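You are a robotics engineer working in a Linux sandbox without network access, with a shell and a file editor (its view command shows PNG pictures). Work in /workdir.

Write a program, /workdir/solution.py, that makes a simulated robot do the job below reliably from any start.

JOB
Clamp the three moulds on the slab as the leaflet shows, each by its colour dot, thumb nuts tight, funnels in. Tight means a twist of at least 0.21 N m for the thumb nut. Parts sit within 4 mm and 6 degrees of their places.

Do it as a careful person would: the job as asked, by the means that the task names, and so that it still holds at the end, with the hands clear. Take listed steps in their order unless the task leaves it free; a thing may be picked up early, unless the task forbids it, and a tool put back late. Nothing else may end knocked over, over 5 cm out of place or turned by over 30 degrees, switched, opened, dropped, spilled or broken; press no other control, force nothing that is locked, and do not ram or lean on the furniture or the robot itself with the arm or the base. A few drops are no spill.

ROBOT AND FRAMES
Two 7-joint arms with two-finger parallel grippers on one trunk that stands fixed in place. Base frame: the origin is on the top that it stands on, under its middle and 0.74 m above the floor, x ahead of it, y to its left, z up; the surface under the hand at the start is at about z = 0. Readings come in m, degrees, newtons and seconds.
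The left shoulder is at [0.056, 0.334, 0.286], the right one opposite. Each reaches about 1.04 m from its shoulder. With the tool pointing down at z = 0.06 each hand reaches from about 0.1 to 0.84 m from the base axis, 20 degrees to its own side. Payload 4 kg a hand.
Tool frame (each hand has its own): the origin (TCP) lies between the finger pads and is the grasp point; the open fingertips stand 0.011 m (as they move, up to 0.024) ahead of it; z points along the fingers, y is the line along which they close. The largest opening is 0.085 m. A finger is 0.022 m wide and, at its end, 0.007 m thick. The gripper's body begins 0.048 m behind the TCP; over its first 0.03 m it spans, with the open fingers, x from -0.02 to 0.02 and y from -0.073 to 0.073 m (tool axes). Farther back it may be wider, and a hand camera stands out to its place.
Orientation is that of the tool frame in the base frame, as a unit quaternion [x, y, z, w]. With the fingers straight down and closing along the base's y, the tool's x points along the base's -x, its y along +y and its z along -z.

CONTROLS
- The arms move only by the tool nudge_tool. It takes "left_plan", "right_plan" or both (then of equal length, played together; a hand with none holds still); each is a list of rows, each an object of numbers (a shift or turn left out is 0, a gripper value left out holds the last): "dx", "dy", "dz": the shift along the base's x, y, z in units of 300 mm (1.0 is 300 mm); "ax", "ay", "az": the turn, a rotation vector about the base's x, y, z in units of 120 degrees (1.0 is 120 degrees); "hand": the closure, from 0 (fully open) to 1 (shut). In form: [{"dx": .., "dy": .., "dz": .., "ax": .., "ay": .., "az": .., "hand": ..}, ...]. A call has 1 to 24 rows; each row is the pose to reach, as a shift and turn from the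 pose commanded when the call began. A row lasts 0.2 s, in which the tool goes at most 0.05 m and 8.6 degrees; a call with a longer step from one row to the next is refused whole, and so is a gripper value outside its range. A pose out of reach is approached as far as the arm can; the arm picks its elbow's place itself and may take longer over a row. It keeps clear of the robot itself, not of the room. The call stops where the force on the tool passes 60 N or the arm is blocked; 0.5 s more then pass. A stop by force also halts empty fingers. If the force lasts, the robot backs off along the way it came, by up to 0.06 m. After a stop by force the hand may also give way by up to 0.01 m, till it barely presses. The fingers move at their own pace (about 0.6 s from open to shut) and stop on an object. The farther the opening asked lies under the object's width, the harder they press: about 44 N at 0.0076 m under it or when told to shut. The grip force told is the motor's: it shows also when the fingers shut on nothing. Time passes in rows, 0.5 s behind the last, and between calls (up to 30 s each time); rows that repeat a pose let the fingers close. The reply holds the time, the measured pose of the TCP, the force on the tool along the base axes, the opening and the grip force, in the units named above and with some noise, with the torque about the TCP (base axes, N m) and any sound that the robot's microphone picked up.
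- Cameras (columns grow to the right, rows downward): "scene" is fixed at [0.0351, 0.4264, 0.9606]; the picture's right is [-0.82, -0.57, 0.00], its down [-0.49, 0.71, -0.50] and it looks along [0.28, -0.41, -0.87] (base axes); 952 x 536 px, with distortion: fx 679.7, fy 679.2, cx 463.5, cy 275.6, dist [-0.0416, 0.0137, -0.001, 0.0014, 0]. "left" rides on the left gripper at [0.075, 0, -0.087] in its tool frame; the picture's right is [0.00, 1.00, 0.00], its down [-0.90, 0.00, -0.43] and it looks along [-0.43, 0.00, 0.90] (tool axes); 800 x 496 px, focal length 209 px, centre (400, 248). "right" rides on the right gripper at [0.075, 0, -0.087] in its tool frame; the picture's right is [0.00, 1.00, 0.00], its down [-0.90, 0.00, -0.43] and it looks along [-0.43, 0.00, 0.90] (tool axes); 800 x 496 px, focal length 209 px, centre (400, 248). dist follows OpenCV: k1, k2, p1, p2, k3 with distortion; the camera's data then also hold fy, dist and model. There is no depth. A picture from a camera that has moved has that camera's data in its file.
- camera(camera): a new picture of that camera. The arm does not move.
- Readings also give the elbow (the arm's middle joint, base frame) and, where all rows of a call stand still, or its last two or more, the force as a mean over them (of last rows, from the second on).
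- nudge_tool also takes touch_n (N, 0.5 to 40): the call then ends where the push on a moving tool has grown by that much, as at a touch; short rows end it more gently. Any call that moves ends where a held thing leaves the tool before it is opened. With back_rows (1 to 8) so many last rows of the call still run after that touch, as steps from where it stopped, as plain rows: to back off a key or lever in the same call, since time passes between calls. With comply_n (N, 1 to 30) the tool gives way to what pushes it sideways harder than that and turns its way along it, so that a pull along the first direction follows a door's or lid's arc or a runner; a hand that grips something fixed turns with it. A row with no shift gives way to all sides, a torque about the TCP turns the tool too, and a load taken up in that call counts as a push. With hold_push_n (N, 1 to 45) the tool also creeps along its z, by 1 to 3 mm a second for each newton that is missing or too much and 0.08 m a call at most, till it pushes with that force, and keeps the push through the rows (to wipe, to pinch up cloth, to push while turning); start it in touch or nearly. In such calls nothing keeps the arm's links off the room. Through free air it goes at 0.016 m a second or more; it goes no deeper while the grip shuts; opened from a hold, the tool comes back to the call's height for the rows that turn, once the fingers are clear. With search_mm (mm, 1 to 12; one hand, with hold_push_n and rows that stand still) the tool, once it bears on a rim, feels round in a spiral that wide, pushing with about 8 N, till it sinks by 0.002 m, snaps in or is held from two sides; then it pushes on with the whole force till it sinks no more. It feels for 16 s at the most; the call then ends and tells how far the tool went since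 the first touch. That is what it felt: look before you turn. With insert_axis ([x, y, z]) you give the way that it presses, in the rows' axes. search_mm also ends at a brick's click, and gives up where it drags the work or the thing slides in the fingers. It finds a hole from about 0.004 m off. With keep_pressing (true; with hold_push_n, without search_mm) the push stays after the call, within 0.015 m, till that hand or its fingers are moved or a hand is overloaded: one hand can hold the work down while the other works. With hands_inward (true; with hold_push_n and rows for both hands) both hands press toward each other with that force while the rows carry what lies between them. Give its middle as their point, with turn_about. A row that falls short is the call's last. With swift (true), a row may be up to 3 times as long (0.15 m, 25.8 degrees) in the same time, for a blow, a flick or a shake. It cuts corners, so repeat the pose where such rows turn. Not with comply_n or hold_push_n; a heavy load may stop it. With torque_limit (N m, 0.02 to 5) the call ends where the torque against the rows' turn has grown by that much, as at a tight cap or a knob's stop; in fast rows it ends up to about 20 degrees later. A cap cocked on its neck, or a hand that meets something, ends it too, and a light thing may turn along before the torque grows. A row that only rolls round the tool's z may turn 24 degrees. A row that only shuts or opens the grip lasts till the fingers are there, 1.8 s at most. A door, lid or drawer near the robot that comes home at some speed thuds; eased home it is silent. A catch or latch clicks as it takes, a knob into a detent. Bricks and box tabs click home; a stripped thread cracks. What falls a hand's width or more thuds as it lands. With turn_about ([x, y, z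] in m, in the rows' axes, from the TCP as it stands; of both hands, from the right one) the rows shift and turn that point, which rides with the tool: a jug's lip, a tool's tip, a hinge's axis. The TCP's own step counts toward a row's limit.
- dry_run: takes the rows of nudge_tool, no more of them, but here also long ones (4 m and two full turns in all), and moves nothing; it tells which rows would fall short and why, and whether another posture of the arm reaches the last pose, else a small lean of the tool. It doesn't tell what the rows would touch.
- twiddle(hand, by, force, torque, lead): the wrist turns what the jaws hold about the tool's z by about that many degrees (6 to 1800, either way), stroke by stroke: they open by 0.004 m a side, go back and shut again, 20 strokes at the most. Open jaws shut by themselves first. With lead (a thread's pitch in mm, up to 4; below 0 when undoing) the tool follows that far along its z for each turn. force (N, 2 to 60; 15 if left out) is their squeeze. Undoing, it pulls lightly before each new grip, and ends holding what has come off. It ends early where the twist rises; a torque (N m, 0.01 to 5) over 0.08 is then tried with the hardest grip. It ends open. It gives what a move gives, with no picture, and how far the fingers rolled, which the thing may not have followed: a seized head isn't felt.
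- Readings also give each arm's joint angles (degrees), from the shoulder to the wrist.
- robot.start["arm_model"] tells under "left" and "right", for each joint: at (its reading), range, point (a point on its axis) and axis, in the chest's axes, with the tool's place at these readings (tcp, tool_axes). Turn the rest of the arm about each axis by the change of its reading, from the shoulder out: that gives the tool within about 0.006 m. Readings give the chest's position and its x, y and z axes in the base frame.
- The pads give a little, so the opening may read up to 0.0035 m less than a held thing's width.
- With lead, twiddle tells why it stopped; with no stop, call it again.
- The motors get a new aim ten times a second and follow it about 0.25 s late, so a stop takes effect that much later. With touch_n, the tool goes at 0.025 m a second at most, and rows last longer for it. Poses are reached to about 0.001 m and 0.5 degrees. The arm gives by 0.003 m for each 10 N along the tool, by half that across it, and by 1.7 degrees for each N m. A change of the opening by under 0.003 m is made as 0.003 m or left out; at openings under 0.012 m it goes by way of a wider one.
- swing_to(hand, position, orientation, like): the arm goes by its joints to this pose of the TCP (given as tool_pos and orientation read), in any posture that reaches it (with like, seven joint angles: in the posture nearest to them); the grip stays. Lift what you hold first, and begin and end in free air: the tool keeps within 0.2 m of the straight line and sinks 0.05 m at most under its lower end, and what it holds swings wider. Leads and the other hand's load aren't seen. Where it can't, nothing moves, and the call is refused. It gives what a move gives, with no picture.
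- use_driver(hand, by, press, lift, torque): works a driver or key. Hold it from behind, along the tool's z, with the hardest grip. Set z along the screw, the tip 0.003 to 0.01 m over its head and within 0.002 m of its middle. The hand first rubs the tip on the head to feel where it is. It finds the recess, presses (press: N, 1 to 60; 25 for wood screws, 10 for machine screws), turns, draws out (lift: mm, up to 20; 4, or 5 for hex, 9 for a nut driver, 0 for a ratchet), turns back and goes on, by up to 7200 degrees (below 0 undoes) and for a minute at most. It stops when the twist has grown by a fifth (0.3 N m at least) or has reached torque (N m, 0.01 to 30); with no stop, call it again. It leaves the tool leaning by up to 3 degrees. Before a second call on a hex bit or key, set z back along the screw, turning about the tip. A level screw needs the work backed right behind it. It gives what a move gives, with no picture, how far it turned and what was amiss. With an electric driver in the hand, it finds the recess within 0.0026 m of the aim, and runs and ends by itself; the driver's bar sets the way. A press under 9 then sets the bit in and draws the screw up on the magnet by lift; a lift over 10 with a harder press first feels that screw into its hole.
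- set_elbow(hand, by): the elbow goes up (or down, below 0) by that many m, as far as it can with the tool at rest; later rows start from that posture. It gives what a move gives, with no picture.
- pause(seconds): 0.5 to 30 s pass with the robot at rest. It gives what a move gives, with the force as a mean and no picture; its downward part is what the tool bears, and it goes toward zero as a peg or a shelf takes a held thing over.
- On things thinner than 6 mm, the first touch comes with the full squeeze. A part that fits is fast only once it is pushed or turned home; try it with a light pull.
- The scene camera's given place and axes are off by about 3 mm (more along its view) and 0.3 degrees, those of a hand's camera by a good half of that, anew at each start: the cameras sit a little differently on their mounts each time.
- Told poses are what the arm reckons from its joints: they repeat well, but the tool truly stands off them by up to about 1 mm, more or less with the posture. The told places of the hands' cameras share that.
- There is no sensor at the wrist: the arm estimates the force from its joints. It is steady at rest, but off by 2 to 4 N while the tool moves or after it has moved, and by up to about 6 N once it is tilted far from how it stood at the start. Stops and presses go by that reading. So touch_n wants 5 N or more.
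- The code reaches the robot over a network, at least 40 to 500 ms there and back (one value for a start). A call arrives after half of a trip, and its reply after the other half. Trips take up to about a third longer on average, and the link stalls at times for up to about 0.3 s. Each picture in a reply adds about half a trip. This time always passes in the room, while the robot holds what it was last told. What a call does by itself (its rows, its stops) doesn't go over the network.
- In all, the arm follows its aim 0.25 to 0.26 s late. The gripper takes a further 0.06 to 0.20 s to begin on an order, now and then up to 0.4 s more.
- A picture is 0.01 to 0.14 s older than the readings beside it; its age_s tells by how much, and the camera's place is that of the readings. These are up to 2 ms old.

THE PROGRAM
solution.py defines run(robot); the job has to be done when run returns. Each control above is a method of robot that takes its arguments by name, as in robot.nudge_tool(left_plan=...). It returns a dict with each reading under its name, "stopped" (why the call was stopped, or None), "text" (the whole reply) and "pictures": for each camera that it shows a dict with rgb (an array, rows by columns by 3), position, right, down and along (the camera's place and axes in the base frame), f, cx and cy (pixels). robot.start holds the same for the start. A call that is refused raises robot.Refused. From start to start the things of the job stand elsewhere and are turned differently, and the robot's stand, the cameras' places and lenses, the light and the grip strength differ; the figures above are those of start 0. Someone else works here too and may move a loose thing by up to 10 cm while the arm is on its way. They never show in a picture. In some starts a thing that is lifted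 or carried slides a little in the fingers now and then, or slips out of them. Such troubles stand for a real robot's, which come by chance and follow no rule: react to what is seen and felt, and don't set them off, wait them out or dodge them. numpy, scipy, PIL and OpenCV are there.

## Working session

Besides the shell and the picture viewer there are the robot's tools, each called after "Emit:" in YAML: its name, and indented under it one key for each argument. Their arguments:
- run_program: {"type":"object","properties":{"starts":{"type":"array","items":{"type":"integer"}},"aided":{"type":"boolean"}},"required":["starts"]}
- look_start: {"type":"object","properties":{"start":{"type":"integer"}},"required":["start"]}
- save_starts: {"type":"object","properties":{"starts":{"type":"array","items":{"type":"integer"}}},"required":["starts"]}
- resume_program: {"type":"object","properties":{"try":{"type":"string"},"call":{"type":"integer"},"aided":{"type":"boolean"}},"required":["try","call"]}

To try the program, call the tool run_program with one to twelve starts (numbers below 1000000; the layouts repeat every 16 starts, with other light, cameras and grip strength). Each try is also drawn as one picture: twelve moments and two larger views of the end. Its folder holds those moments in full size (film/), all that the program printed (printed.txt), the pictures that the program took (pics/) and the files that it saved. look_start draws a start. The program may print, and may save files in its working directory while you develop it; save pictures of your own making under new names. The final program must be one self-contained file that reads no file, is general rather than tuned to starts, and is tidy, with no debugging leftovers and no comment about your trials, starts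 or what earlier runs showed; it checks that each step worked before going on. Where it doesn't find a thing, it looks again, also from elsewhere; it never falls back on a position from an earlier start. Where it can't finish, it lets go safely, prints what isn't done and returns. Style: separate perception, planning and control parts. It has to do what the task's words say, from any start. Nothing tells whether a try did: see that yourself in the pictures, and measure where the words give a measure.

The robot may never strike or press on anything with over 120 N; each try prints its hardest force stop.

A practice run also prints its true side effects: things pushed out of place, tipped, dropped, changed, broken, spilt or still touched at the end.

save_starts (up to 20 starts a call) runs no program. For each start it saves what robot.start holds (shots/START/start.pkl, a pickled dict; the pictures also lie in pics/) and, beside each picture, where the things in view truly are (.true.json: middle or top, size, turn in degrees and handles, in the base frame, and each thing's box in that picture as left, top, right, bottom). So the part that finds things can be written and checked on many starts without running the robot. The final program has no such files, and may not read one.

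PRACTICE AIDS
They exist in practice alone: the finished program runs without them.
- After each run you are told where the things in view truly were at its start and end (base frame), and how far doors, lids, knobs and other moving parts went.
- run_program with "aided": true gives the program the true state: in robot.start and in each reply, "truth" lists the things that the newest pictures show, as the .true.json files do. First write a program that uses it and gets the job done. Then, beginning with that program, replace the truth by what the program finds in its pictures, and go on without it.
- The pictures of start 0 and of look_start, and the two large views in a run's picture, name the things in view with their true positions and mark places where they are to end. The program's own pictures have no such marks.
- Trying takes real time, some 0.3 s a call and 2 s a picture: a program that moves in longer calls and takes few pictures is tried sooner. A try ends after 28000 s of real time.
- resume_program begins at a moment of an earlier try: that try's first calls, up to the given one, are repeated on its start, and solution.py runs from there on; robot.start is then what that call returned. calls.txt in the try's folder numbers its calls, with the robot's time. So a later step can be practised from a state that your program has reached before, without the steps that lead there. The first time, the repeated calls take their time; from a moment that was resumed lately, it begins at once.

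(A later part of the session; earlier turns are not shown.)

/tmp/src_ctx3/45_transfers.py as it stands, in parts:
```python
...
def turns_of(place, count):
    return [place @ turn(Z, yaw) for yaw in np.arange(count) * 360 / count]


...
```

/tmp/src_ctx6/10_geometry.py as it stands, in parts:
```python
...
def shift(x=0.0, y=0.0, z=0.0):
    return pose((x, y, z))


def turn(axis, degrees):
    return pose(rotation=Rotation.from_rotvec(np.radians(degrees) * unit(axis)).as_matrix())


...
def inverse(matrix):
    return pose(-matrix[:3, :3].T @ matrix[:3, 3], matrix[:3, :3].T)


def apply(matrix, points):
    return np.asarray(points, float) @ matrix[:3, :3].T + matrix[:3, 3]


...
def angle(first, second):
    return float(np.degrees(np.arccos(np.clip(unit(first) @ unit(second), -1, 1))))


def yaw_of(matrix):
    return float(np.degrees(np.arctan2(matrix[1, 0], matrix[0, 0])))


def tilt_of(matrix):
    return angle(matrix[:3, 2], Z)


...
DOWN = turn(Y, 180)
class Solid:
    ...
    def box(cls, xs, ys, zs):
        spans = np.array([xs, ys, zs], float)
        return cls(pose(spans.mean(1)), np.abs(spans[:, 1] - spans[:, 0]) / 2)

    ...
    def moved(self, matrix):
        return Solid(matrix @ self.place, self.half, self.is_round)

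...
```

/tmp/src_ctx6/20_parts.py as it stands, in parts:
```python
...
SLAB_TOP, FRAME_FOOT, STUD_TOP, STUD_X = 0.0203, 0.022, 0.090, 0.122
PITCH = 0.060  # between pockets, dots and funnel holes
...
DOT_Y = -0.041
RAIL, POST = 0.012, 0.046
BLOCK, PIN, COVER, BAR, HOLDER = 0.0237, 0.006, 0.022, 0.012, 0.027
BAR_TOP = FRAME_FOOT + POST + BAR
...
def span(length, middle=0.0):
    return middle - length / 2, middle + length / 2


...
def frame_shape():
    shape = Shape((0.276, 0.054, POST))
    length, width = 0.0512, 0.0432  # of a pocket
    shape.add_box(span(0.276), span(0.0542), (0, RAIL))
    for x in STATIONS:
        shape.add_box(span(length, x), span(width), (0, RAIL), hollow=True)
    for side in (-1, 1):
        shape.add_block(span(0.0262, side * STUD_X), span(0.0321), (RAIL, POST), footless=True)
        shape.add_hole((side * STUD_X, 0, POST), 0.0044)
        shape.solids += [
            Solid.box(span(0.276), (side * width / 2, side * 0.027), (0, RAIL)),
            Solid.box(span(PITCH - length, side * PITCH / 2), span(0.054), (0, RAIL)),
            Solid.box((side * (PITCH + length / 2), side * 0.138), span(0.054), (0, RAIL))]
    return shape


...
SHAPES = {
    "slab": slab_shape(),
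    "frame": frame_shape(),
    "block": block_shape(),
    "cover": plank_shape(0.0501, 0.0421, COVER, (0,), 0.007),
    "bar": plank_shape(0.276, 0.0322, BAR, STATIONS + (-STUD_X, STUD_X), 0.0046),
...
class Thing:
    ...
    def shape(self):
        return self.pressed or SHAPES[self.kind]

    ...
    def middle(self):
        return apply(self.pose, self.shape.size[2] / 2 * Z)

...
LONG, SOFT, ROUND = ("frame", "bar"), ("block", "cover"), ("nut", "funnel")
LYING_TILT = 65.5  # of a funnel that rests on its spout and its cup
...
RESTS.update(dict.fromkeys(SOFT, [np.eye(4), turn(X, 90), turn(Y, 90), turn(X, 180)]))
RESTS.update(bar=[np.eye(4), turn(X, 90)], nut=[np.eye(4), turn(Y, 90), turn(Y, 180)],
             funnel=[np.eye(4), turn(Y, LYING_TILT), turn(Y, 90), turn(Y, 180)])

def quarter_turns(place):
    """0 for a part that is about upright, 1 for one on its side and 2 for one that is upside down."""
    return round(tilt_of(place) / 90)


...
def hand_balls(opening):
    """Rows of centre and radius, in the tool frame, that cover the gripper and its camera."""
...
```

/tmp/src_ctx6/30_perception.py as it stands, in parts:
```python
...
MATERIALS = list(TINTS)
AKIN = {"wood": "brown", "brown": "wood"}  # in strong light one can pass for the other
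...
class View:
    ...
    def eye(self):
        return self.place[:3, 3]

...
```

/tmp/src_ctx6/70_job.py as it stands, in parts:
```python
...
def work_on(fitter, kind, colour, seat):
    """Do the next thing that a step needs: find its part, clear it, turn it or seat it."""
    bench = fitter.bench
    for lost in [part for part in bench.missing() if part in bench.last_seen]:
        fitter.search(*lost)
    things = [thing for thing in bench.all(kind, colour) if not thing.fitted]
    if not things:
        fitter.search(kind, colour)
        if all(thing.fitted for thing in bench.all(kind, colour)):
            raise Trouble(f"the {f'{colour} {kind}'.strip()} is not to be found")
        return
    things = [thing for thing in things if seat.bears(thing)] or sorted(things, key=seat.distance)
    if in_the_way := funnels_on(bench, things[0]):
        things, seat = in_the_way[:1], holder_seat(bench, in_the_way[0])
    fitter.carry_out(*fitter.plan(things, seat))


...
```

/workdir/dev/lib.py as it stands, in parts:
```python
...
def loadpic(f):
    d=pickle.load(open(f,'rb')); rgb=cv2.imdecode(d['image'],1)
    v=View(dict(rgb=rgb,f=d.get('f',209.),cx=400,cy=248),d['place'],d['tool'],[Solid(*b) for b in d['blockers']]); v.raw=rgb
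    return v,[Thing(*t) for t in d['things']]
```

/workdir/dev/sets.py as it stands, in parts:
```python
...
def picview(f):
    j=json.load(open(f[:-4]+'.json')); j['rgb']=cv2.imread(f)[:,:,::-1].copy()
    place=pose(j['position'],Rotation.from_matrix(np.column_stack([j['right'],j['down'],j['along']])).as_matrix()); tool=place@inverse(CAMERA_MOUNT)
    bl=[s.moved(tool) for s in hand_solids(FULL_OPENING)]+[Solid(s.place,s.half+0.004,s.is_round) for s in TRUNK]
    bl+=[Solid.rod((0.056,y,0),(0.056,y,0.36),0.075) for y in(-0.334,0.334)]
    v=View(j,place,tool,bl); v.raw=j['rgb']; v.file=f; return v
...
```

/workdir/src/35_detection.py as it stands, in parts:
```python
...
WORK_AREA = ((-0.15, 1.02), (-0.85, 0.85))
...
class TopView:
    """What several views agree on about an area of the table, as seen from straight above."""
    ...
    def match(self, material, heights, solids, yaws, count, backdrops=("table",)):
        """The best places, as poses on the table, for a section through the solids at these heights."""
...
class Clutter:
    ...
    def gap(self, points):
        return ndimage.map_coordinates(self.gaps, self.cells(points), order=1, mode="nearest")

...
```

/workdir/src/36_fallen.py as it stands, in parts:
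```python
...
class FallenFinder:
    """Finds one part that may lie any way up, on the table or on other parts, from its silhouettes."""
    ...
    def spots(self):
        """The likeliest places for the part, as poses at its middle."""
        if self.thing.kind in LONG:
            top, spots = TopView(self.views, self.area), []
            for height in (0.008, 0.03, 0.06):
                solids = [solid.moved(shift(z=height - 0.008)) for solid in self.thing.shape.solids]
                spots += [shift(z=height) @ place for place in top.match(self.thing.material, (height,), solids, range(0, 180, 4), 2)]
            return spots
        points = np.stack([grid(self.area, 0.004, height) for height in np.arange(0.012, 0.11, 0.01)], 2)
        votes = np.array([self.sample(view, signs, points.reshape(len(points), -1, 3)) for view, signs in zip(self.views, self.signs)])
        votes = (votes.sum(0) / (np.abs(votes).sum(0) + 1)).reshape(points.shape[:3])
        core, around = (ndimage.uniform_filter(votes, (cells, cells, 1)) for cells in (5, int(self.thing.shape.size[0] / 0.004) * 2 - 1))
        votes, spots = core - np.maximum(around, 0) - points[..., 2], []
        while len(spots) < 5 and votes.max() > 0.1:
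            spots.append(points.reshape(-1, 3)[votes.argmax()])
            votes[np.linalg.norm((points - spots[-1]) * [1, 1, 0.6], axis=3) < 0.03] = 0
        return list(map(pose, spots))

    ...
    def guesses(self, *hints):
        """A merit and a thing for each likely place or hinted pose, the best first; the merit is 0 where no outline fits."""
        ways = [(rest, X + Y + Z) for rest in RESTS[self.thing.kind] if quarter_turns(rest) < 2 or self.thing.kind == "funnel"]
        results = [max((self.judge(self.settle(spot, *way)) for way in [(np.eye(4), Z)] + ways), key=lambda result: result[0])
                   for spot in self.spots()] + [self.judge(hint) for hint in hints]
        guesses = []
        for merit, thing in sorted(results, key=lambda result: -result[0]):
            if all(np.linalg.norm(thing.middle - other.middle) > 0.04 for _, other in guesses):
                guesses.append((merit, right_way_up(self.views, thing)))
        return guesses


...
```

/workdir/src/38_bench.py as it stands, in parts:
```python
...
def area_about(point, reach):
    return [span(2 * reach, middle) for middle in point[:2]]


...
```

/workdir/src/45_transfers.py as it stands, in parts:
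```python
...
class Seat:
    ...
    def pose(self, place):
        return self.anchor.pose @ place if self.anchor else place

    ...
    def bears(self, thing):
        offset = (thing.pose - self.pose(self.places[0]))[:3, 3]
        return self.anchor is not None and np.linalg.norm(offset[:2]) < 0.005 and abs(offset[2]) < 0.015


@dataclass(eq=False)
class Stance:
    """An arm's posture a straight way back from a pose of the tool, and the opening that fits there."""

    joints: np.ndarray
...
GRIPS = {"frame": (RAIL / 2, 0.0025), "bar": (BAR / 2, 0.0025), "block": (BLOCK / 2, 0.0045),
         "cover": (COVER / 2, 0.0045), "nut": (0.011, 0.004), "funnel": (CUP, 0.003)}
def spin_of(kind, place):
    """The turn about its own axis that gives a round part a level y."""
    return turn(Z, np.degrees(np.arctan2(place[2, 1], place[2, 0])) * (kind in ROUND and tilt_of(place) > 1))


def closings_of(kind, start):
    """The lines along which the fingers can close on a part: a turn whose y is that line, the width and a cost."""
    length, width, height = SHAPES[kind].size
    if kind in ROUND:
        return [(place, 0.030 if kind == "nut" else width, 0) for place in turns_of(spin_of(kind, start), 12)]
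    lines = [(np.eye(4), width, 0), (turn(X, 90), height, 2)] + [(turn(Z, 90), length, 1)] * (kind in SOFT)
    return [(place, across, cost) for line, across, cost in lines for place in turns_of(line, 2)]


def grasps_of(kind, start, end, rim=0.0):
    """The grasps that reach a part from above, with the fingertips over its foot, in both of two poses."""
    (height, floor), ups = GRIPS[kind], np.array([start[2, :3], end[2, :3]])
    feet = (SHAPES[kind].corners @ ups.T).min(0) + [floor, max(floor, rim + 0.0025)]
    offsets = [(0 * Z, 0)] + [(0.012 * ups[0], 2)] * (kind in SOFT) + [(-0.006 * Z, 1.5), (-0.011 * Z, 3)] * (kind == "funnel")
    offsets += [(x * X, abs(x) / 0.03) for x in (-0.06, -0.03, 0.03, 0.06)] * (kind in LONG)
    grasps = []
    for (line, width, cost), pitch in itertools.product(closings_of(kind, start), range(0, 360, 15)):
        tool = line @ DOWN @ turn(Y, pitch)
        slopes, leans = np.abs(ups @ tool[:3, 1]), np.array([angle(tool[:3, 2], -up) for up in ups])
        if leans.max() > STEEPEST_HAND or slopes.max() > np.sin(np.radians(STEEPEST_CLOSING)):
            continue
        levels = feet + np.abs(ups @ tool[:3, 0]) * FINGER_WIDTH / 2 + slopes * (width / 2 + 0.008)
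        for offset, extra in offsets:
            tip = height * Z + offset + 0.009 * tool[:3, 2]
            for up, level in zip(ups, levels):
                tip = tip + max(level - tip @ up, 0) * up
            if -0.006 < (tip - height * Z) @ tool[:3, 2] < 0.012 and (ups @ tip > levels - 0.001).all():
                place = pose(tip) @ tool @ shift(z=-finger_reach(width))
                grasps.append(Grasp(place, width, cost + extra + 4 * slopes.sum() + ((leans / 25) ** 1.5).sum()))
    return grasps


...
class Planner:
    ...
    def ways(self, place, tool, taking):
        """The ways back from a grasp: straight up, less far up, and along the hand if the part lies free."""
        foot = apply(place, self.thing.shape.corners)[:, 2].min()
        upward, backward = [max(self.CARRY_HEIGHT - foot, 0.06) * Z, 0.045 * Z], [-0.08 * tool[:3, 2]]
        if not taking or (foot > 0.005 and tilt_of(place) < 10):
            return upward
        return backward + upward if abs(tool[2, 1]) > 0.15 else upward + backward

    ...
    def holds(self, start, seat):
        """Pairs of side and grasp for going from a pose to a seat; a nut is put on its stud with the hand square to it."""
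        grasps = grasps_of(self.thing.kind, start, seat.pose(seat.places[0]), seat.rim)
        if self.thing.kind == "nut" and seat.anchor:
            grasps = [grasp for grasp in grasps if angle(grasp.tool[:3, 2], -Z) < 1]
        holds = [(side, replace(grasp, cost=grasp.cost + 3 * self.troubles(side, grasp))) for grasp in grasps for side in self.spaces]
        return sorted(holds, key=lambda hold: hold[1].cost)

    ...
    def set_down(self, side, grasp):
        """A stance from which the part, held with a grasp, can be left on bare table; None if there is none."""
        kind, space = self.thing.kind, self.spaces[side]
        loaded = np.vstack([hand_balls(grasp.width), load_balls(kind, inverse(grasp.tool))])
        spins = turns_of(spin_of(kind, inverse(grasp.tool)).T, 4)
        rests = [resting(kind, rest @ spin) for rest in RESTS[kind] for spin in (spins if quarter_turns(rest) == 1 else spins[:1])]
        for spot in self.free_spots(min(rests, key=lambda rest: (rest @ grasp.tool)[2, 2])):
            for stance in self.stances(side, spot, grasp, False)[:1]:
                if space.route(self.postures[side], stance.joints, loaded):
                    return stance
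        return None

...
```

```bash
cd /workdir; cat src/35_detection.py
```

```text
# ============================================================================
# Perception: finding the parts and everything else that stands on the table
# ============================================================================

WORK_AREA = ((-0.15, 1.02), (-0.85, 0.85))
CUP = 0.038  # the height of the middle of a funnel's cup
POOR_AGREEMENT, GOOD_AGREEMENT, CLOSE_AGREEMENT = 0.5, 0.6, 0.8
SURE_AGREEMENT = {"nut": GOOD_AGREEMENT, "funnel": 0.75}  # a round outline fits fairly well in wrong poses too


def grid(area, cell, height=0.0):
    xs, ys = (np.arange(low, high, cell) for low, high in area)
    return np.stack(np.broadcast_arrays(xs[:, None], ys, height), -1)


class TopView:
    """What several views agree on about an area of the table, as seen from straight above."""

    CELL = 0.003

    def __init__(self, views, area):
        self.views, self.ground, self.layers = views, grid(area, self.CELL), {}
        self.weights = [np.linalg.norm(self.ground - view.eye, axis=2) ** -3 for view in views]

    def labels(self, heights):
        """Each view's labels at these heights over each cell."""
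        for height in set(heights) - set(self.layers):
            self.layers[height] = [view.labels_at(self.ground + height * Z) for view in self.views]
        return np.stack([self.layers[height] for height in heights], 1)

    def evidence(self, material, heights, backdrops):
        """For each cell, how surely the material (None for any) fills it and how surely it lies bare, from 1 to -1."""
        labels = self.labels(heights)
        seen = (labels != UNSEEN).all(1) * np.array(self.weights)
        bare = is_among(labels, *backdrops)
        likeness = is_among(labels, material) + 0.6 * is_among(labels, AKIN.get(material)) if material else ~bare
        filled, bare = (likeness.min(1) * seen).sum(0) / np.maximum(seen.sum(0), 1e-6), bare.any((0, 1))
        known = seen.any(0)
        return np.float32(known * (2 * filled - 1)), np.float32(known * (2 * bare * (1 - filled) - 1))

    def match(self, material, heights, solids, yaws, count, backdrops=("table",)):
        """The best places, as poses on the table, for a section through the solids at these heights."""
        filled, bare = self.evidence(material, heights, backdrops)
        radius = max(np.linalg.norm(solid.corners()[:, :2], axis=1).max() for solid in solids) + 0.015
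        cells = np.arange(-int(radius / self.CELL), int(radius / self.CELL) + 1) * self.CELL
        section = np.stack(np.broadcast_arrays(cells[:, None], cells, np.mean(heights)), -1)
        scores = []
        for yaw in yaws:
            gap = np.min([solid.moved(turn(Z, yaw)).gap(section) for solid in solids], 0)
            inside, around = np.float32(gap < 0), np.float32((gap > 0.004) & (gap < 0.013))
            scores.append(cv2.filter2D(filled, -1, 0.6 * inside / inside.sum(), borderType=cv2.BORDER_CONSTANT)
                          + cv2.filter2D(bare, -1, 0.4 * around / around.sum(), borderType=cv2.BORDER_CONSTANT))
        best, turns = np.max(scores, 0), np.argmax(scores, 0)
        peaks = np.argwhere((best == ndimage.maximum_filter(best, 9)) & (best > 0.3))
        places = []
        for peak in map(tuple, peaks[np.argsort(-best[tuple(peaks.T)])]):
            if len(places) < count and all(np.linalg.norm(self.ground[peak] - place[:3, 3]) > 0.02 for place in places):
                places.append(pose(self.ground[peak]) @ turn(Z, yaws[turns[peak]]))
        return places


def solids_of(things, *without):
    return [solid for thing in things if thing not in without for solid in thing.solids()]


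def region_of(view, solids, margin, share=0.0):
    """The pixels that some solids cover, each grown by a margin and by a share of its size."""
    region = np.zeros(view.labels.shape, np.uint8)
    for solid in solids:
        corners = Solid(solid.place, solid.half + margin + share * solid.half.max(), solid.is_round).corners()
        corners = np.linspace(corners[:, None], corners, 9).reshape(-1, 3)
        corners = corners[view.depth(corners) > 0.02]
        if len(corners):
            cv2.fillConvexPoly(region, cv2.convexHull(np.rint(view.project(corners)).astype(np.int32)), 1)
    return region > 0


def nearest_views(views, thing, solids, count=1):
    """The views that show most of the thing, and show it largest."""
    points = apply(thing.pose, thing.shape.edges[::5, :3])
    merits = np.array([view.shows(points, solids).mean() ** 2 / np.linalg.norm(view.eye - thing.middle) for view in views])
    return [views[index] for index in np.argsort(-merits)[:count] if merits[index] >= 0.4 * merits.max()]


def confirm(views, guess, things, spread):
    """Fit a guess in its best view and check it in the next best; returns a merit and the thing."""
    solids = [solid for other in things if distance(other.pose, guess.pose) < 0.3 for solid in other.solids()]
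    best, *others = nearest_views(views, guess, solids, 3)
    fits = [fit_outline([best], guess, solids, spread)]
    if fits[0].points < 20 or fits[0].agreement < POOR_AGREEMENT:
        return 0.0, guess
    thing = Thing(guess.kind, fits[0].pose, guess.colour)
    fits += [fit_outline([view], thing, solids, np.minimum(spread, spread_of(2, 2, 1, 1, 1, 2))) for view in others]
    strays = [0] + [np.linalg.norm(replace(thing, pose=fit.pose).middle - thing.middle) for fit in fits[1:]]
    merits = [fit.agreement - 30 * max(stray - 0.003, 0) * (thing.kind in ROUND) for fit, stray in zip(fits, strays)]
    return np.average(merits, weights=[fit.points for fit in fits]), thing


def pour_hole_score(views, thing):
    """Above zero for the narrow hole of a cover, below zero for the wide cavity of a block."""
    view = nearest_views(views, thing, ())[0]
    inner, middle, outer = (view.shades(apply(thing.pose, circle(radius, 24) + thing.shape.size[2] * Z)).mean()
                            for radius in (0.003, 0.0095, 0.0175))
    return (middle - inner) - 2 * (outer - middle)


def supports_under(point, things, play=0.003):
    """The heights at which a funnel standing about at this point may have its foot, the table's first."""
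    heights = [0.0]
    for thing in things:
        x, y = apply(inverse(thing.pose), point)[:2]
        if thing.kind in ("bar", "holder") and (np.abs([x, y]) < thing.shape.size[:2] / 2 + play).all():
            top, to_hole = thing.pose[2, 3] + thing.shape.size[2], min(np.hypot(x - station, y) for station in STATIONS)
            heights += [top] + [top - SPOUT] * int(top > SPOUT and to_hole < play + 0.003)
    return heights


def lying_funnel(cup, yaw, tilt=LYING_TILT):
    return pose(cup) @ turn(Z, yaw) @ turn(Y, tilt) @ shift(z=-CUP)


class Finder:
    """Finds the parts that are still missing in some views of an area."""

    def __init__(self, views, area, known):
        self.views, self.top, self.things = views, TopView(views, area), list(known)

    def find(self, wanted):
        """The things found for a list of kinds and colours."""
        known = len(self.things)
        for kind, heights, step in (("slab", (0.003, 0.018), 4), ("frame", (0.007,), 3),
                                    ("bar", (0.006,), 3), ("holder", (0.003, 0.024), 5)):
            if (kind, "") in wanted:
                self.find_long(kind, heights, step)
        for colour in COLOURS:
            self.find_mould_halves(colour, [kind for kind in ("block", "cover") if (kind, colour) in wanted])
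        self.find_greys([kind for kind, _ in wanted if kind in ("nut", "funnel")])
        return self.things[known:]

    def is_taken(self, guess):
        """Whether a thing that looks like it is already known to be there."""
        alike = [thing for thing in self.things if thing.material in (guess.material, AKIN.get(guess.material))]
        return any(thing.bounds().gap(guess.middle) < 0.008 for thing in alike)

    def ranked(self, guesses, spread):
        results = [confirm(self.views, guess, self.things, spread) for guess in guesses if not self.is_taken(guess)]
        return sorted((result for result in results if result[0] > POOR_AGREEMENT), key=lambda result: -result[0])

    def find_long(self, kind, heights, step):
        places = self.top.match(Thing(kind, np.eye(4)).material, heights, SHAPES[kind].solids, range(0, 180, step), 3)
        flips = (0, 180) if kind == "slab" else (0,)
        guesses = [Thing(kind, place @ turn(Z, flip)) for place in places for flip in flips]
        self.things += [thing for _, thing in self.ranked(guesses, spread_of(5, 5, 1, 0.2, 0.2, 2))[:1]]

    def find_mould_halves(self, colour, kinds):
        if not kinds:
            return
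        places = self.top.match(colour, (0.003, 0.02), SHAPES["cover"].solids, range(0, 180, 15), 4)
        halves = []
        for place in places:
            guesses = [Thing("block", place @ turn(Z, yaw), colour) for yaw in (0, 90)]
            halves += self.ranked(guesses, spread_of(3, 3, 1, 0.2, 0.2, 8))[:1]
        halves = [thing for _, thing in sorted(halves, key=lambda half: -half[0])[:len(kinds)]]
        scores = [pour_hole_score(self.views, thing) for thing in halves]
        for thing, score in zip(halves, scores):
            thing.kind = "cover" if score > (np.mean(scores) if len(halves) == 2 else 0) else "block"
            if thing.kind in kinds:
                self.things.append(thing)

    def find_greys(self, kinds):
        """Nuts and funnels; a funnel may stand, sit in the holder or lie on its side."""
        if not kinds:
            return
        disc, backdrops = [Solid.rod((0, 0, 0), (0, 0, 0.1), 0.014)], ("table", "wood", "brown")
        low, high, higher = (self.top.match("grey", heights, disc, (0,), len(kinds) + 4, backdrops)
                             for heights in ((0.012, 0.02), (0.032, 0.043), (0.044, 0.055)))
        results = []
        if "nut" in kinds:
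            guesses = [Thing("nut", place @ turn(Z, yaw)) for place in low for yaw in (0, 30)]
            results += self.ranked(guesses, spread_of(3, 3, 1, 0.2, 0.2, 10))
        if "funnel" in kinds:
            guesses = [Thing("funnel", shift(z=height) @ place) for place in high + higher
                       for height in supports_under(place[:3, 3], self.things, 0.008)]
            results += self.ranked(guesses, spread_of(4, 4, 1, 0.2, 0.2, 0.2))
            guesses = [guess for place in low for guess in self.lying_guesses(place)]
            results += self.ranked(guesses, spread_of(4, 4, 2, 3, 3, 12))
        kinds = list(kinds)
        for _, thing in sorted(results, key=lambda result: -result[0]):
            if thing.kind in kinds and not self.is_taken(thing) and self.has_its_shade(thing):
                kinds.remove(thing.kind)
                self.things.append(thing)

    def lying_guesses(self, place):
        """The three likeliest ways for a funnel to lie at a place."""
        spine = [(0.003, 0), (0.008, 0), (0.013, 0), (0.02, 0.008), (0.03, 0.014), (0.041, 0.016)]
        body = np.array([(0, side * radius, z) for z, radius in spine for side in (-1, 0, 1)])
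        beyond = np.array([(0, side * radius, z) for z, radius in ((0.01, 0.011), (0.02, 0.017), (0.054, 0.008)) for side in (-1, 1)])
        cup = 0.019 + min(max(supports_under(place[:3, 3], self.things)), BAR)
        poses = [lying_funnel(apply(place @ turn(Z, yaw), (back, 0, cup)), yaw)
                 for yaw, back in itertools.product(range(0, 360, 15), (0.002, 0.007))]
        solids = solids_of([thing for thing in self.things if distance(thing.pose, place) < 0.2])
        scores = 0
        for model, weight in ((body, 1), (beyond, -0.4)):
            points = np.array([apply(guess, model) for guess in poses])
            shown = np.array([view.shows(points.reshape(-1, 3), solids, -0.001).reshape(points.shape[:2]) for view in self.views])
            grey = is_among([view.labels_at(points) for view in self.views], "grey")
            scores += weight * (grey & shown).sum((0, 2)) / (shown.sum((0, 2)) + 1)
        chosen = []
        for index in np.argsort(-scores):
            if scores[index] > 0.45 and all(angle(poses[index][:3, 2], other[:3, 2]) > 35 for other in chosen):
                chosen.append(poses[index])
        return [Thing("funnel", guess) for guess in chosen[:3]]

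    def has_its_shade(self, thing):
        """A nut is much darker than the table in places, and a funnel is lighter in places."""
        size = thing.shape.size
        body = np.vstack([circle(share * size[0] / 2, 24) + height * size[2] * Z for share, height in ((0.1, 1), (0.7, 0.7), (0.94, 0.97))])
        body, around = apply(thing.pose, body), circle(0.035, 24) + thing.middle * [1, 1, 0]
        views = nearest_views(self.views, thing, (), 3)
        if thing.kind == "nut":
            return any(view.shades(body).min() < np.median(view.shades(around)) - 0.4 for view in views)
        return np.percentile(views[0].shades(body), 85) > np.percentile(views[0].shades(around), 30) + 0.1


def read_dots(views, slab):
    """The colours of the slab's dots along its x, or None if they do not show as three different ones."""
    colours = []
    for station in STATIONS:
        points = apply(slab.pose, circle(0.003, 8) + (station, DOT_Y, SLAB_TOP))
        labels = np.array([view.labels_at(points[None]) for view in views])
        votes = [is_among(labels, colour).sum() for colour in COLOURS]
        colours.append(COLOURS[np.argmax(votes)] if max(votes) > 3 else None)
    return colours if set(colours) == set(COLOURS) else None


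class Clutter:
    """Whatever else stands on the table: the space over covered ground that no view has seen through."""

    CELL, LEVELS = 0.01, np.arange(0, 0.41, 0.01)
    TALLEST = 0.28

    def __init__(self, views, things, former=None):
        ground = grid(WORK_AREA, self.CELL)
        covered, empty = np.zeros(ground.shape[:2], bool), np.zeros(ground.shape[:2] + self.LEVELS.shape, bool)
        for view in views:
            labels = self.unexplained(view, things)
            covered |= view.labels_at(ground, labels) == 1
            for index in np.flatnonzero(self.LEVELS < view.eye[2] - 0.05):
                empty[..., index] |= view.labels_at(ground + self.LEVELS[index] * Z, labels) == 0
        table = np.zeros(covered.shape, np.uint8)
        patches = ndimage.label(ndimage.binary_opening(empty[..., 0], np.ones((4, 4))))[0]
        bare = (patches > 0) & np.isin(patches, patches[np.linalg.norm(ground - (0.35, 0, 0), axis=2) < 0.35])
        if bare.any():
            cv2.fillConvexPoly(table, cv2.convexHull(np.argwhere(bare)[:, ::-1].astype(np.int32)), 1)
        self.ground, self.empty, self.table = ground, empty, table > 0
        heights = np.where(~empty & (self.LEVELS <= self.TALLEST), self.LEVELS, 0).max(2)
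        if former:
            self.table |= former.table
            covered |= former.heights >= 0
            heights = np.where(former.heights >= 0, np.minimum(heights, former.heights), heights)
        covered = ndimage.binary_opening(covered & ~empty[..., 0] & self.table, np.ones((3, 3)))
        self.heights = np.where(covered, heights, -1.0)
        self.measure()

    def find_leaflet(self, views):
        """The leaflet, as the leaning board that best fills the largest covered patch, or None."""
        patches, count = ndimage.label(self.heights >= 0)
        sizes = np.bincount(patches.ravel(), minlength=2)[1:]
        if sizes.max() * self.CELL ** 2 < 0.04:
            return None
        spots = self.ground[patches == sizes.argmax() + 1]
        middle, sides, turned = cv2.minAreaRect(np.float32(spots[:, :2]))
        spots = spots[np.linalg.norm(spots[:, :2] - middle, axis=1) < 0.08]
        across, up = np.linspace(-0.2, 0.2, 17), np.linspace(0.005, 0.3, 12)
        board = apply(LEAFLET_BOARD, [(x, y, 0) for x in across for y in up[[0, 5, 11]]] + [(x, y, 0) for x in across[::16] for y in up])
        fringe = apply(LEAFLET_BOARD, [(x, 0.005, 0.012) for x in across] + [(x * 1.11, y, 0) for x in across[::16] for y in up])
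        results = []
        for facing in turned + 90 * (sides[1] > sides[0]) + np.array([0, 180]):
            places = [pose(spot) @ turn(Z, facing + aside) for aside in range(-12, 13, 2) for spot in spots]
            filled, clear = (ndimage.map_coordinates(self.empty, self.cells(np.array([apply(place, points) for place in places])),
                                                     order=0, mode="nearest").mean(1) for points in (board, fringe))
            scores = clear - 2 * filled
            merit, leaflet = confirm(views, Thing("leaflet", places[scores.argmax()]), [], spread_of(6, 6, 1, 0.2, 0.2, 2))
            results.append((merit + scores.max(), leaflet))
        merit, leaflet = max(results, key=lambda result: result[0])
        return leaflet if merit > 1 else None

    @staticmethod
    def unexplained(view, things):
        """A picture of 0 for the table, 1 for anything unknown and UNSEEN for the robot and the parts."""
        other = cv2.morphologyEx(np.uint8(~is_among(view.labels, "table")), cv2.MORPH_OPEN, np.ones((4, 4)))
        known = (view.open_labels == UNSEEN) | region_of(view, solids_of(things), 0.006, 0.05)
        return np.where(known, np.uint8(UNSEEN), other)

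    def measure(self):
        filled = self.LEVELS <= self.heights[..., None]
        self.gaps = ndimage.distance_transform_edt(~filled) * self.CELL - 0.008 if filled.any() else np.ones(filled.shape)

    def cells(self, points):
        return np.moveaxis((points - self.ground[0, 0]) / self.CELL, -1, 0)

    def gap(self, points):
        return ndimage.map_coordinates(self.gaps, self.cells(points), order=1, mode="nearest")

    def is_over_table(self, points):
        return ndimage.map_coordinates(self.table, self.cells(points)[:2], order=0).all()

    def forget(self, thing):
        """Take out what has turned out to be a part."""
        part = thing.bounds().gap(self.ground + thing.middle[2] * Z) < 0.03
        if (self.heights[part] >= 0).any():
            self.heights[part] = -1.0
            self.measure()
```

```bash
cd /workdir; cat src/30_perception.py; cat /tmp/d1.py; head -8 src/45_transfers.py; grep -n "CUP" src/*.py | head
```

```text
# ============================================================================
# Perception: pictures, colours and the fit of a part's outline
# ============================================================================

# Each material's tint: its warmth (red over blue) and its greenness, in logarithms.
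TINTS = {"table": (0, 0.238), "grey": (0.01, 0.035), "wood": (0.3, 0.095), "brown": (0.31, 0), "yellow": (0.68, 0.42),
         "pink": (0.19, -0.42), "blue": (-0.5, 0.22), "teal": (-0.24, 0.31)}
MATERIALS = list(TINTS)
AKIN = {"wood": "brown", "brown": "wood"}  # in strong light one can pass for the other
UNSEEN = 255


def is_among(labels, *materials):
    return np.isin(labels, [MATERIALS.index(material) for material in materials if material])


class View:
    """A picture from a hand's camera, with its place and the robot's parts that block it."""

    def __init__(self, picture, place, tool, blockers):
        self.place, self.tool, self.blockers = place, tool, blockers
        self.focal, self.centre = picture["f"], np.array([picture["cx"], picture["cy"]]) - 0.5
        self.image = cv2.GaussianBlur(picture["rgb"].astype(np.float32), (0, 0), 0.6)
        tint = np.log(cv2.GaussianBlur(self.image, (0, 0), 0.6) + 4) @ np.float32([[0.5, -0.5], [0, 1], [-0.5, -0.5]])
        tints = np.float32(list(TINTS.values()))
        self.labels = np.uint8(((tint - self.cast(tint)) @ tints.T - (tints ** 2).sum(1) / 2).argmax(2))

    def cast(self, tint):
        """The colour cast of the light and the camera, judged by the table; some of its greenness is lost to sheen."""
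        ground, tint = self.ground(), tint[1::4, 1::4]
        middle = (np.abs(ground[..., :2] - (0.4, 0)) < (0.35, 0.62)).all(2)
        table = tint[middle & (np.abs(tint - TINTS["table"]) < (0.3, 0.1)).all(2)]
        return np.float32((np.median(table, 0) - TINTS["table"]) * (1, 0.65) if len(table) > 100 else (0, 0))

    def ground(self):
        """Where the ray through every fourth pixel meets the table's plane."""
        height, width = self.image.shape[:2]
        pixels = np.stack(np.meshgrid(np.arange(1.5, width, 4), np.arange(1.5, height, 4)), -1)
        rays = np.dstack([(pixels - self.centre) / self.focal, np.ones(pixels.shape[:2])]) @ self.place[:3, :3].T
        return self.eye + rays * (self.eye[2] / np.maximum(-rays[..., 2:], 0.15))

    @property
    def eye(self):
        return self.place[:3, 3]

    def depth(self, points):
        return (points - self.eye) @ self.place[:3, 2]

    def project(self, points):
        local = (points - self.eye) @ self.place[:3, :3]
        return self.focal * local[..., :2] / np.maximum(local[..., 2:], 1e-3) + self.centre

    def shows(self, points, solids=(), grow=0.0015):
        """Whether each point is in the picture, with neither the robot nor a solid before it."""
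        pixels = self.project(points)
        shown = (self.depth(points) > 0.03) & ((pixels > 3) & (pixels < np.array(self.image.shape[1::-1]) - 4)).all(1)
        for solid in itertools.chain(self.blockers, solids):
            if shown.any():
                shown[shown] = ~solid.hides(self.eye, points[shown], grow)
        return shown

    def colours(self, pixels):
        return cv2.remap(self.image, pixels.astype(np.float32), None, cv2.INTER_CUBIC, borderMode=cv2.BORDER_REPLICATE)

    def shades(self, points):
        """The logarithm of the brightness at some points."""
        return np.log(self.colours(self.project(points)[None])[0].mean(1).clip(0) + 4)

    @cached_property
    def open_labels(self):
        """The labels, with UNSEEN wherever the robot hides the table."""
        ground = self.ground()
        shown = np.uint8(self.shows(ground.reshape(-1, 3), grow=0.003).reshape(ground.shape[:2]))
        return np.where(cv2.resize(shown, self.labels.shape[::-1], interpolation=cv2.INTER_NEAREST), self.labels, UNSEEN)

    def labels_at(self, points, labels=None):
        labels = self.open_labels if labels is None else labels
        return cv2.remap(labels, self.project(points).astype(np.float32), None, cv2.INTER_NEAREST, borderValue=UNSEEN)

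    def is_made_of(self, pixels, *materials):
        columns, rows = np.moveaxis(np.clip(np.rint(pixels), 0, np.array(self.labels.shape[::-1]) - 1).astype(int), -1, 0)
        return is_among(self.labels[rows, columns], *materials)


class Trace:
    """A thing's outline as some views should show it, with the edges found across each of its points."""

    STEP = 0.25  # pixels between the samples across the outline

    def __init__(self, views, thing, solids, reach):
        self.offsets = np.arange(-reach, reach + self.STEP, self.STEP)
        parts = [self.sample(view, thing, solids) for view in views]
        self.points, self.slopes, self.contrast, self.strength = (np.concatenate(part) for part in zip(*parts))
        self.view_index = np.repeat(np.arange(len(views)), [len(part[0]) for part in parts])

    def sample(self, view, thing, solids):
        rows = thing.shape.outline(apply(inverse(thing.pose), view.eye))
        rows = rows[view.shows(apply(thing.pose, rows[:, :3]), solids)]
        if not len(rows):
            return (np.zeros((0, 3)),) * 2 + (np.zeros((0, len(self.offsets))),) * 2
        points, rotation = apply(thing.pose, rows[:, :3]), thing.pose[:3, :3]
        pixels = view.project(points)
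        rates = (view.project(points[:, None] + 1e-5 * np.eye(3)) - pixels[:, None]) / 1e-5
        normals = unit(np.einsum("ni,nij->nj", rows[:, 3:6] @ rotation.T, rates))[:, ::-1] * [1, -1]
        slopes = np.einsum("nij,nj->ni", rates, normals)
        outward = np.where((slopes * (rows[:, 6:9] @ rotation.T)).sum(1, keepdims=True) < 0, -1, 1)
        normals, slopes = normals * outward, slopes * outward

        def across(extra):
            return pixels[:, None] + (self.offsets + extra)[:, None] * normals[:, None]

        inner, outer = view.colours(across(-0.5)), view.colours(across(0.5))
        contrast = np.where(rows[:, 9:] == MOUTH, (inner - outer).mean(2).clip(0), np.linalg.norm(outer - inner, axis=2))
        relative = contrast / ((inner + outer).mean(2) / 2 + 25)
        materials = thing.material, AKIN.get(thing.material)
        inside = view.is_made_of(across(-1.5), *materials) | view.is_made_of(across(-2.5), *materials)
        outside = ~view.is_made_of(across(2.5), thing.material) | (rows[:, 9:] != SILHOUETTE)
        strength = relative / (relative + 0.12) * (0.25 + inside * (0.4 + 0.35 * outside))
        return points, slopes, contrast, strength

    def rates(self, frame):
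        """Pixels by which each point crosses its edge for a shift along and a turn about a frame's axes."""
        return np.hstack([self.slopes @ frame[:3, :3], np.cross(self.points - frame[:3, 3], self.slopes) @ frame[:3, :3]])

    def search(self, rates, spread):
        """The step, within about twice the spread, that lays the outline on the strongest edges."""
        random = np.random.default_rng(0)
        pick = slice(None, None, len(rates) // 200 + 1)
        rates, rows = rates[pick], np.arange(len(rates[pick]))
        steps = random.standard_normal((2400, 6)) * spread * np.linspace(0, 1.3, 2400)[:, None] ** 0.3
        for blur in (2.0, 1.2, 0.6, 0.3):
            strength = ndimage.gaussian_filter1d(self.strength[pick], blur / self.STEP, axis=1)
            index = np.clip(np.rint((steps @ rates.T - self.offsets[0]) / self.STEP), 0, len(self.offsets) - 1)
            score = strength[rows, index.astype(int)].mean(1) - 0.002 * ((steps / spread) ** 2).sum(1)
            best = steps[np.argsort(-score)[:30]]
            scatter = np.linalg.cholesky(np.linalg.inv(rates.T @ rates / len(rates) / (0.4 * blur) ** 2 + np.diag(4 / spread ** 2)))
            steps = np.vstack([best, np.repeat(best, 30, 0) + random.standard_normal((900, 6)) @ scatter.T])
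        return best[0]

    def edges(self, width):
        """Each point's offset to its nearest clear edge, and that edge's weight."""
        peaks = (self.contrast == ndimage.maximum_filter1d(self.contrast, 5, axis=1)) * self.strength
        peaks = peaks * np.exp(-0.5 * (self.offsets / width) ** 2)
        rows, index = np.arange(len(peaks)), peaks[:, 2:-2].argmax(1) + 2
        before, at, after = (self.contrast[rows, index + step] for step in (-2, 0, 2))
        fine = np.clip((before - after) / np.minimum(2 * (before - 2 * at + after), -1e-6), -0.5, 0.5)
        return self.offsets[index] + 2 * self.STEP * fine, self.strength[rows, index]

    def solve(self, rates, spread, drift, width):
        """The robust least-squares step towards the edges, and its covariance; drift is the step so far."""
        offsets, weights = self.edges(width)
        step = np.zeros(len(spread))
        for _ in range(5):
            trust = weights ** 2 / (1 + ((offsets - rates @ step) / (0.6 * width)) ** 2) ** 2 / 0.4 ** 2
            covariance = np.linalg.inv(rates.T @ (rates * trust[:, None]) + np.diag(spread ** -2.0))
            step = covariance @ (rates.T @ (trust * offsets) - drift / spread ** 2)
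        return step, covariance

    def agreement(self):
        """The share of the outline that lies on an edge, with the thing's colour inside it."""
        offsets, weights = self.edges(1.0)
        return float(((np.abs(offsets) < 1.1) & (weights > 0.2)).mean())


@dataclass
class Fit:
    pose: np.ndarray
    agreement: float = 0.0
    points: int = 0
    errors: np.ndarray = field(default_factory=lambda: np.full(6, np.inf))
    cautious: np.ndarray = None  # the pose moved only in the ways that the view shows well


def spread_of(x, y, z, about_x, about_y, about_z):
    """Standard deviations along and about a frame's axes, from millimetres and degrees."""
    return np.r_[np.array([x, y, z]) / 1000, np.radians([about_x, about_y, about_z])]


def fit_outline(views, thing, solids, spread, frame=None):
    """Fit a thing to the views, moving it along and about a frame's axes (by default the base's, at its middle)."""
    trial = replace(thing)
    frame = pose(thing.middle) if frame is None else frame
    radius = np.linalg.norm(thing.shape.size) / 2
    nearest = max(min(np.linalg.norm(view.eye - thing.middle) for view in views), 0.08)
    wide = np.clip(2.2 * (spread[:3].max() + radius * spread[3:].max()) * views[0].focal / nearest, 4, 30)
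    drift = np.zeros(6)
    for reach, width in ((wide, None), (5, None), (3, 1.2), (3, 0.8), (3, 0.6)):
        trace = Trace(views, trial, solids, reach)
        if len(trace.points) < 8:
            return Fit(thing.pose)
        rates = trace.rates(frame)
        if width is None:
            step = trace.search(rates, spread if reach == wide else np.minimum(spread, spread_of(1, 1, 1, 2, 2, 2)))
        else:
            step, covariance = trace.solve(rates, spread, drift, width)
        drift += step
        trial.pose = frame @ twist(drift) @ inverse(frame) @ thing.pose
    prior = np.diag((spread / 2.5) ** 2)
    cautious = frame @ twist(prior @ np.linalg.solve(prior + 20 * covariance, drift)) @ inverse(frame) @ thing.pose
    return Fit(trial.pose, trace.agreement(), len(trace.points), np.sqrt(np.diag(covariance)), cautious)


exec(open('/workdir/dev/lib.py').read())
NAMES={'frame':'pocket frame','bar':'clamp bar','nut':'thumb nut','funnel':'small funnel','slab':'clamping slab','holder':'funnel holder'}
def drops():
  for run in sorted(glob.glob('/workdir/runs/013_*')):
    seen={}
    for i,d in enumerate(pickle.load(open(run+'/drops.pkl','rb'))):
        name=NAMES.get(d['kind']) or '%s mould %s'%(d['colour'],d['kind'])
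        T=d['truth']; T=T['things'] if isinstance(T,dict) else T
        known=[Thing(*t) for t in d['things']]
        c=[t for t in T if t['name']==name and all(np.linalg.norm(k.middle[:2]-t['centre'][:2])>0.015 for k in known if k.kind==d['kind'] and k.colour==d['colour'])]
        d['all']=c; d['run']=run[-3:]; d['i']=i; d['known']=known
        d['earlier']=[t for t in c if any(np.linalg.norm(np.array(t['centre'])-s)<0.02 for s in seen.get(name,[]))]
        new=[t for t in c if t not in d['earlier']]
        d['true']=new[0] if new else None
        seen.setdefault(name,[]).extend(np.array(t['centre']) for t in new)
        yield d
def views_of(d):
    out=[]
    for q in d['views']:
        rgb=cv2.imdecode(q['image'],1); v=View(dict(rgb=rgb,f=q['f'],cx=400,cy=248),q['place'],q['tool'],[Solid(*b) for b in q['blockers']]); v.raw=rgb; out.append(v)
    return out
if __name__=='__main__':
  by={}
  for d in drops():
    t=d['true']
    by.setdefault(d['kind'],[]).append('%s.%d:'%(d['run'],d['i'])+('?' if t is None else 't%d z%d r%d v%d'%(t['tilt'],t['foot_top_z'][0]*1e3,1e2*np.linalg.norm(d['place'][:2]-t['centre'][:2]),len(d['views']))))
  for k,v in by.items(): print(k,'; '.join(v))
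@dataclass(eq=False)
class Grasp:
    tool: np.ndarray  # the tool's pose in the part's frame
    width: float
    cost: float


@dataclass
src/35_detection.py:6:CUP = 0.038  # the height of the middle of a funnel's cup
src/35_detection.py:119:    return pose(cup) @ turn(Z, yaw) @ turn(Y, tilt) @ shift(z=-CUP)
src/45_transfers.py:54:         "cover": (COVER / 2, 0.0045), "nut": (0.011, 0.004), "funnel": (CUP, 0.003)}
```

```bash
cd /workdir; rm -rf /tmp/src_ctx7; cp -r src /tmp/src_ctx7; python3 - <<'EOF'
import re
def sub(f,a,b):
    s=open(f).read(); assert s.count(a)==1,(f,a,s.count(a)); open(f,'w').write(s.replace(a,b))
P='src/20_parts.py'
sub(P,'RAIL, POST = 0.012, 0.046\n','RAIL, POST, POST_WIDTH, RIB = 0.012, 0.046, 0.0262, 0.0088  # of the frame\n')
sub(P,'length, width = 0.0512, 0.0432  # of a pocket','length, width = PITCH - RIB, 0.0432  # of a pocket')
sub(P,'span(0.0262, side * STUD_X)','span(POST_WIDTH, side * STUD_X)')
sub(P,'Solid.box(span(PITCH - length, side * PITCH / 2)','Solid.box(span(RIB, side * PITCH / 2)')
sub(P,'''RESTS.update(bar=[np.eye(4), turn(X, 90)], nut=[np.eye(4), turn(Y, 90), turn(Y, 180)],
             funnel=[np.eye(4), turn(Y, LYING_TILT), turn(Y, 90), turn(Y, 180)])''',
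'''RESTS.update(frame=[np.eye(4), turn(X, 108), turn(X, -108), turn(X, 180)], bar=[np.eye(4), turn(X, 90)],
             nut=[np.eye(4), turn(Y, 90), turn(Y, 180)], funnel=[np.eye(4), turn(Y, LYING_TILT), turn(Y, 90), turn(Y, 180)])''')
T='src/45_transfers.py'
sub(T,'''    """The lines along which the fingers can close on a part: a turn whose y is that line, the width and a cost."""
    length, width, height = SHAPES[kind].size
    if kind in ROUND:
        return [(place, 0.030 if kind == "nut" else width, 0) for place in turns_of(spin_of(kind, start), 12)]
    lines = [(np.eye(4), width, 0), (turn(X, 90), height, 2)] + [(turn(Z, 90), length, 1)] * (kind in SOFT)
    return [(place, across, cost) for line, across, cost in lines for place in turns_of(line, 2)]
''','''    """Where the fingers can close on a part: a pose between them whose y is their line, the width and a cost."""
    (length, width, height), middle = SHAPES[kind].size, shift(z=GRIPS[kind][0])
    if kind in ROUND:
        return [(place, 0.030 if kind == "nut" else width, 0) for place in turns_of(middle @ spin_of(kind, start), 12)]
    lines = [(middle, width, 0), (middle @ turn(X, 90), RAIL if kind == "frame" else height, 2)]
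    if kind in SOFT:
        lines.append((middle @ turn(Z, 90), length, 1))
    else:
        lines = [(shift(x) @ line, across, cost + abs(x) / 0.03) for line, across, cost in lines for x in np.linspace(-0.06, 0.06, 5)]
    for side in (-1, 1) if kind == "frame" else ():
        lines += [(shift(side * PITCH / 2, 0, RAIL / 2) @ turn(Z, 90), RIB, 4), (shift(side * STUD_X, 0, 0.031) @ turn(Z, 90), POST_WIDTH, 4)]
    return [(place, across, cost) for line, across, cost in lines for place in turns_of(line, 2)]


def leaves_room(kind, grasp):
    """Whether the hand, open a little, keeps clear of the rest of the part."""
    balls = hand_balls(grasp.width + 0.008)
    return min((solid.gap(apply(grasp.tool, balls[:, :3])) - balls[:, 3]).min() for solid in SHAPES[kind].solids) > 0.003
''')
sub(T,'''    (height, floor), ups = GRIPS[kind], np.array([start[2, :3], end[2, :3]])
''','''    floor, ups = GRIPS[kind][1], np.array([start[2, :3], end[2, :3]])
''')
sub(T,'''    offsets += [(x * X, abs(x) / 0.03) for x in (-0.06, -0.03, 0.03, 0.06)] * (kind in LONG)
''','')
sub(T,'''        tool = line @ DOWN @ turn(Y, pitch)
''','''        middle, tool = line[:3, 3], pose(rotation=line[:3, :3]) @ DOWN @ turn(Y, pitch)
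''')
sub(T,"tip = height * Z + offset + 0.009 * tool[:3, 2]","tip = middle + offset + 0.009 * tool[:3, 2]")
sub(T,"(tip - height * Z) @ tool[:3, 2]","(tip - middle) @ tool[:3, 2]")
sub(T,'''((leans / 25) ** 1.5).sum()))
    return grasps
''','''((leans / 25) ** 1.5).sum()))
    return [grasp for grasp in grasps if kind != "frame" or leaves_room(kind, grasp)]
''')
sub(T,'''        if not taking or (foot > 0.005''','''        if self.thing.kind == "frame" and quarter_turns(place):
            return backward
        if not taking or (foot > 0.005''')
sub(T,'''        """Pairs of side and grasp for going from a pose to a seat; a nut is put on its stud with the hand square to it."""
        grasps = grasps_of(self.thing.kind, start, seat.pose(seat.places[0]), seat.rim)
        if self.thing.kind == "nut" and seat.anchor:
            grasps = [grasp for grasp in grasps if angle(grasp.tool[:3, 2], -Z) < 1]
''','''        """Pairs of side and grasp for going from a pose to a seat; what goes on the studs is held square or by its sides."""
        grasps = grasps_of(self.thing.kind, start, seat.pose(seat.places[0]), seat.rim)
        if self.thing.kind == "nut" and seat.anchor:
            grasps = [grasp for grasp in grasps if angle(grasp.tool[:3, 2], -Z) < 1]
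        if self.thing.kind in LONG and seat.anchor:
            grasps = [grasp for grasp in grasps if abs(grasp.tool[1, 1]) > 0.9]
''')
sub(T,"spins = turns_of(spin_of(kind, inverse(grasp.tool)).T, 4)","spins = turns_of(spin_of(kind, inverse(grasp.tool)).T, 2 if kind in LONG else 4)")
sub(T,'''        return self.anchor is not None and np.linalg.norm(offset[:2]) < 0.005 and abs(offset[2]) < 0.015
''','''        return self.anchor is not None and np.linalg.norm(offset[:2]) < 0.005 and abs(offset[2]) < 0.015

    def filled_by(self, thing):
        """The pose in the seat that a part has got into by itself, or None."""
        return next((place for place in map(self.pose, self.places)
                     if np.linalg.norm(thing.corners - apply(place, thing.shape.corners), axis=1).max() < 0.0025), None)
''')
J='src/70_job.py'
sub(J,'''    if in_the_way := funnels_on''','''    if things[0].studied and kind != "nut" and (place := seat.filled_by(things[0])) is not None:
        things[0].pose, things[0].fitted = place, True
        return
    if in_the_way := funnels_on''')
F='src/36_fallen.py'
sub(F,'''            top, spots = TopView(self.views, self.area), []
            for height in (0.008, 0.03, 0.06):
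                solids = [solid.moved(shift(z=height - 0.008)) for solid in self.thing.shape.solids]
                spots += [shift(z=height) @ place for place in top.match(self.thing.material, (height,), solids, range(0, 180, 4), 2)]
            return spots
''','''            top, spots = TopView(self.views, self.area), []
            backdrops = [material for material in MATERIALS if material not in AKIN]
            for height in (0.008, 0.03, 0.05, 0.075):
                solids = [solid.moved(shift(z=height - 0.008)) for solid in self.thing.shape.solids]
                spots += [shift(z=height) @ place for place in top.match(self.thing.material, (height,), solids, range(0, 180, 4), 2, backdrops)]
            return spots
''')
sub(F,'''if quarter_turns(rest) < 2 or self.thing.kind == "funnel"]''','''if quarter_turns(rest) < 2 or self.thing.kind in ("frame", "funnel")]''')
EOF
cat > /tmp/w/f1.py <<'EOF'
exec(open('/workdir/dev/lib.py').read()); exec(open('/workdir/dev/sets.py').read())
def views_between(run,lo,hi):
    calls=[l.split() for l in open(run+'/calls.txt')]; cams=[int(c[0]) for c in calls if c[-1]=='camera']
    pics=sorted(f for f in glob.glob(run+'/pics/*.png') if '/000_' not in f)
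    return [picview(pics[i]) for i,c in enumerate(cams) if lo<=c<=hi]
def show(G): print([(round(m,2),t.middle.round(3).tolist(),round(tilt_of(t.pose))) for m,t in G],flush=True)
if __name__=='__main__':
  for run,sets in [('245',((44,53,0.32),(54,63,0.21),(64,83,None))),('234',((58,66,0.32),(67,84,None)))][int(sys.argv[1]):][:1]:
    run='/workdir/runs/021_start'+run
    things=[t for t in loadpic(run+'/o002.pkl')[1] if t.kind!='frame']
    for lo,hi,r in sets:
        t0=time.time(); views=views_between(run,lo,hi); F=FallenFinder(views,area_about([0.2,0.03],r) if r else WORK_AREA,things,'frame','')
        print(run[-3:],len(views),[(s[:3,3].round(3).tolist(),round(yaw_of(s))) for s in F.spots()]); show(F.guesses()); print(time.time()-t0)
EOF
cat /tmp/w/two.sh; bash /tmp/w/two.sh /tmp/w/f1.py
```

```text
export OMP_NUM_THREADS=1 OPENBLAS_NUM_THREADS=1
f=$1; shift
python3 $f 0 "$@" > /tmp/w/o0.txt 2>&1 & python3 $f 1 "$@" > /tmp/w/o1.txt 2>&1; wait; cat /tmp/w/o0.txt /tmp/w/o1.txt
245 3 [([0.153, -0.023, 0.008], 144), ([0.159, -0.014, 0.03], 144), ([0.165, -0.008, 0.05], 144)]
[(np.float64(1.37), [0.158, -0.017, 0.022], 109)]
18.877250909805298
245 3 [([0.155, -0.018, 0.008], 144), ([0.158, -0.021, 0.03], 144)]
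[(np.float64(1.55), [0.157, -0.019, 0.021], 108)]
13.174190998077393
245 8 [([0.153, -0.019, 0.008], 144), ([0.162, -0.016, 0.03], 144), ([0.174, -0.016, 0.05], 144), ([0.189, -0.013, 0.075], 144)]
[(np.float64(1.04), [0.158, -0.018, 0.021], 106)]
52.027281284332275
234 3 [([0.204, 0.07, 0.008], 88), ([0.201, 0.073, 0.03], 88), ([0.303, -0.047, 0.03], 176), ([0.201, 0.076, 0.05], 88)]
[(np.float64(1.67), [0.2, 0.073, 0.044], 0), (0.0, [0.31, -0.074, 0.039], 17)]
23.53329086303711
234 9 [([0.192, 0.077, 0.008], 88), ([0.249, -0.13, 0.008], 124), ([0.201, 0.074, 0.03], 88), ([0.261, -0.127, 0.03], 128), ([0.207, 0.071, 0.05], 88), ([0.27, -0.127, 0.05], 128), ([0.216, 0.071, 0.075], 84)]
[(np.float64(0.91), [0.2, 0.071, 0.05], 2), (0.0, [0.258, -0.124, 0.024], 11)]
96.37704205513
```

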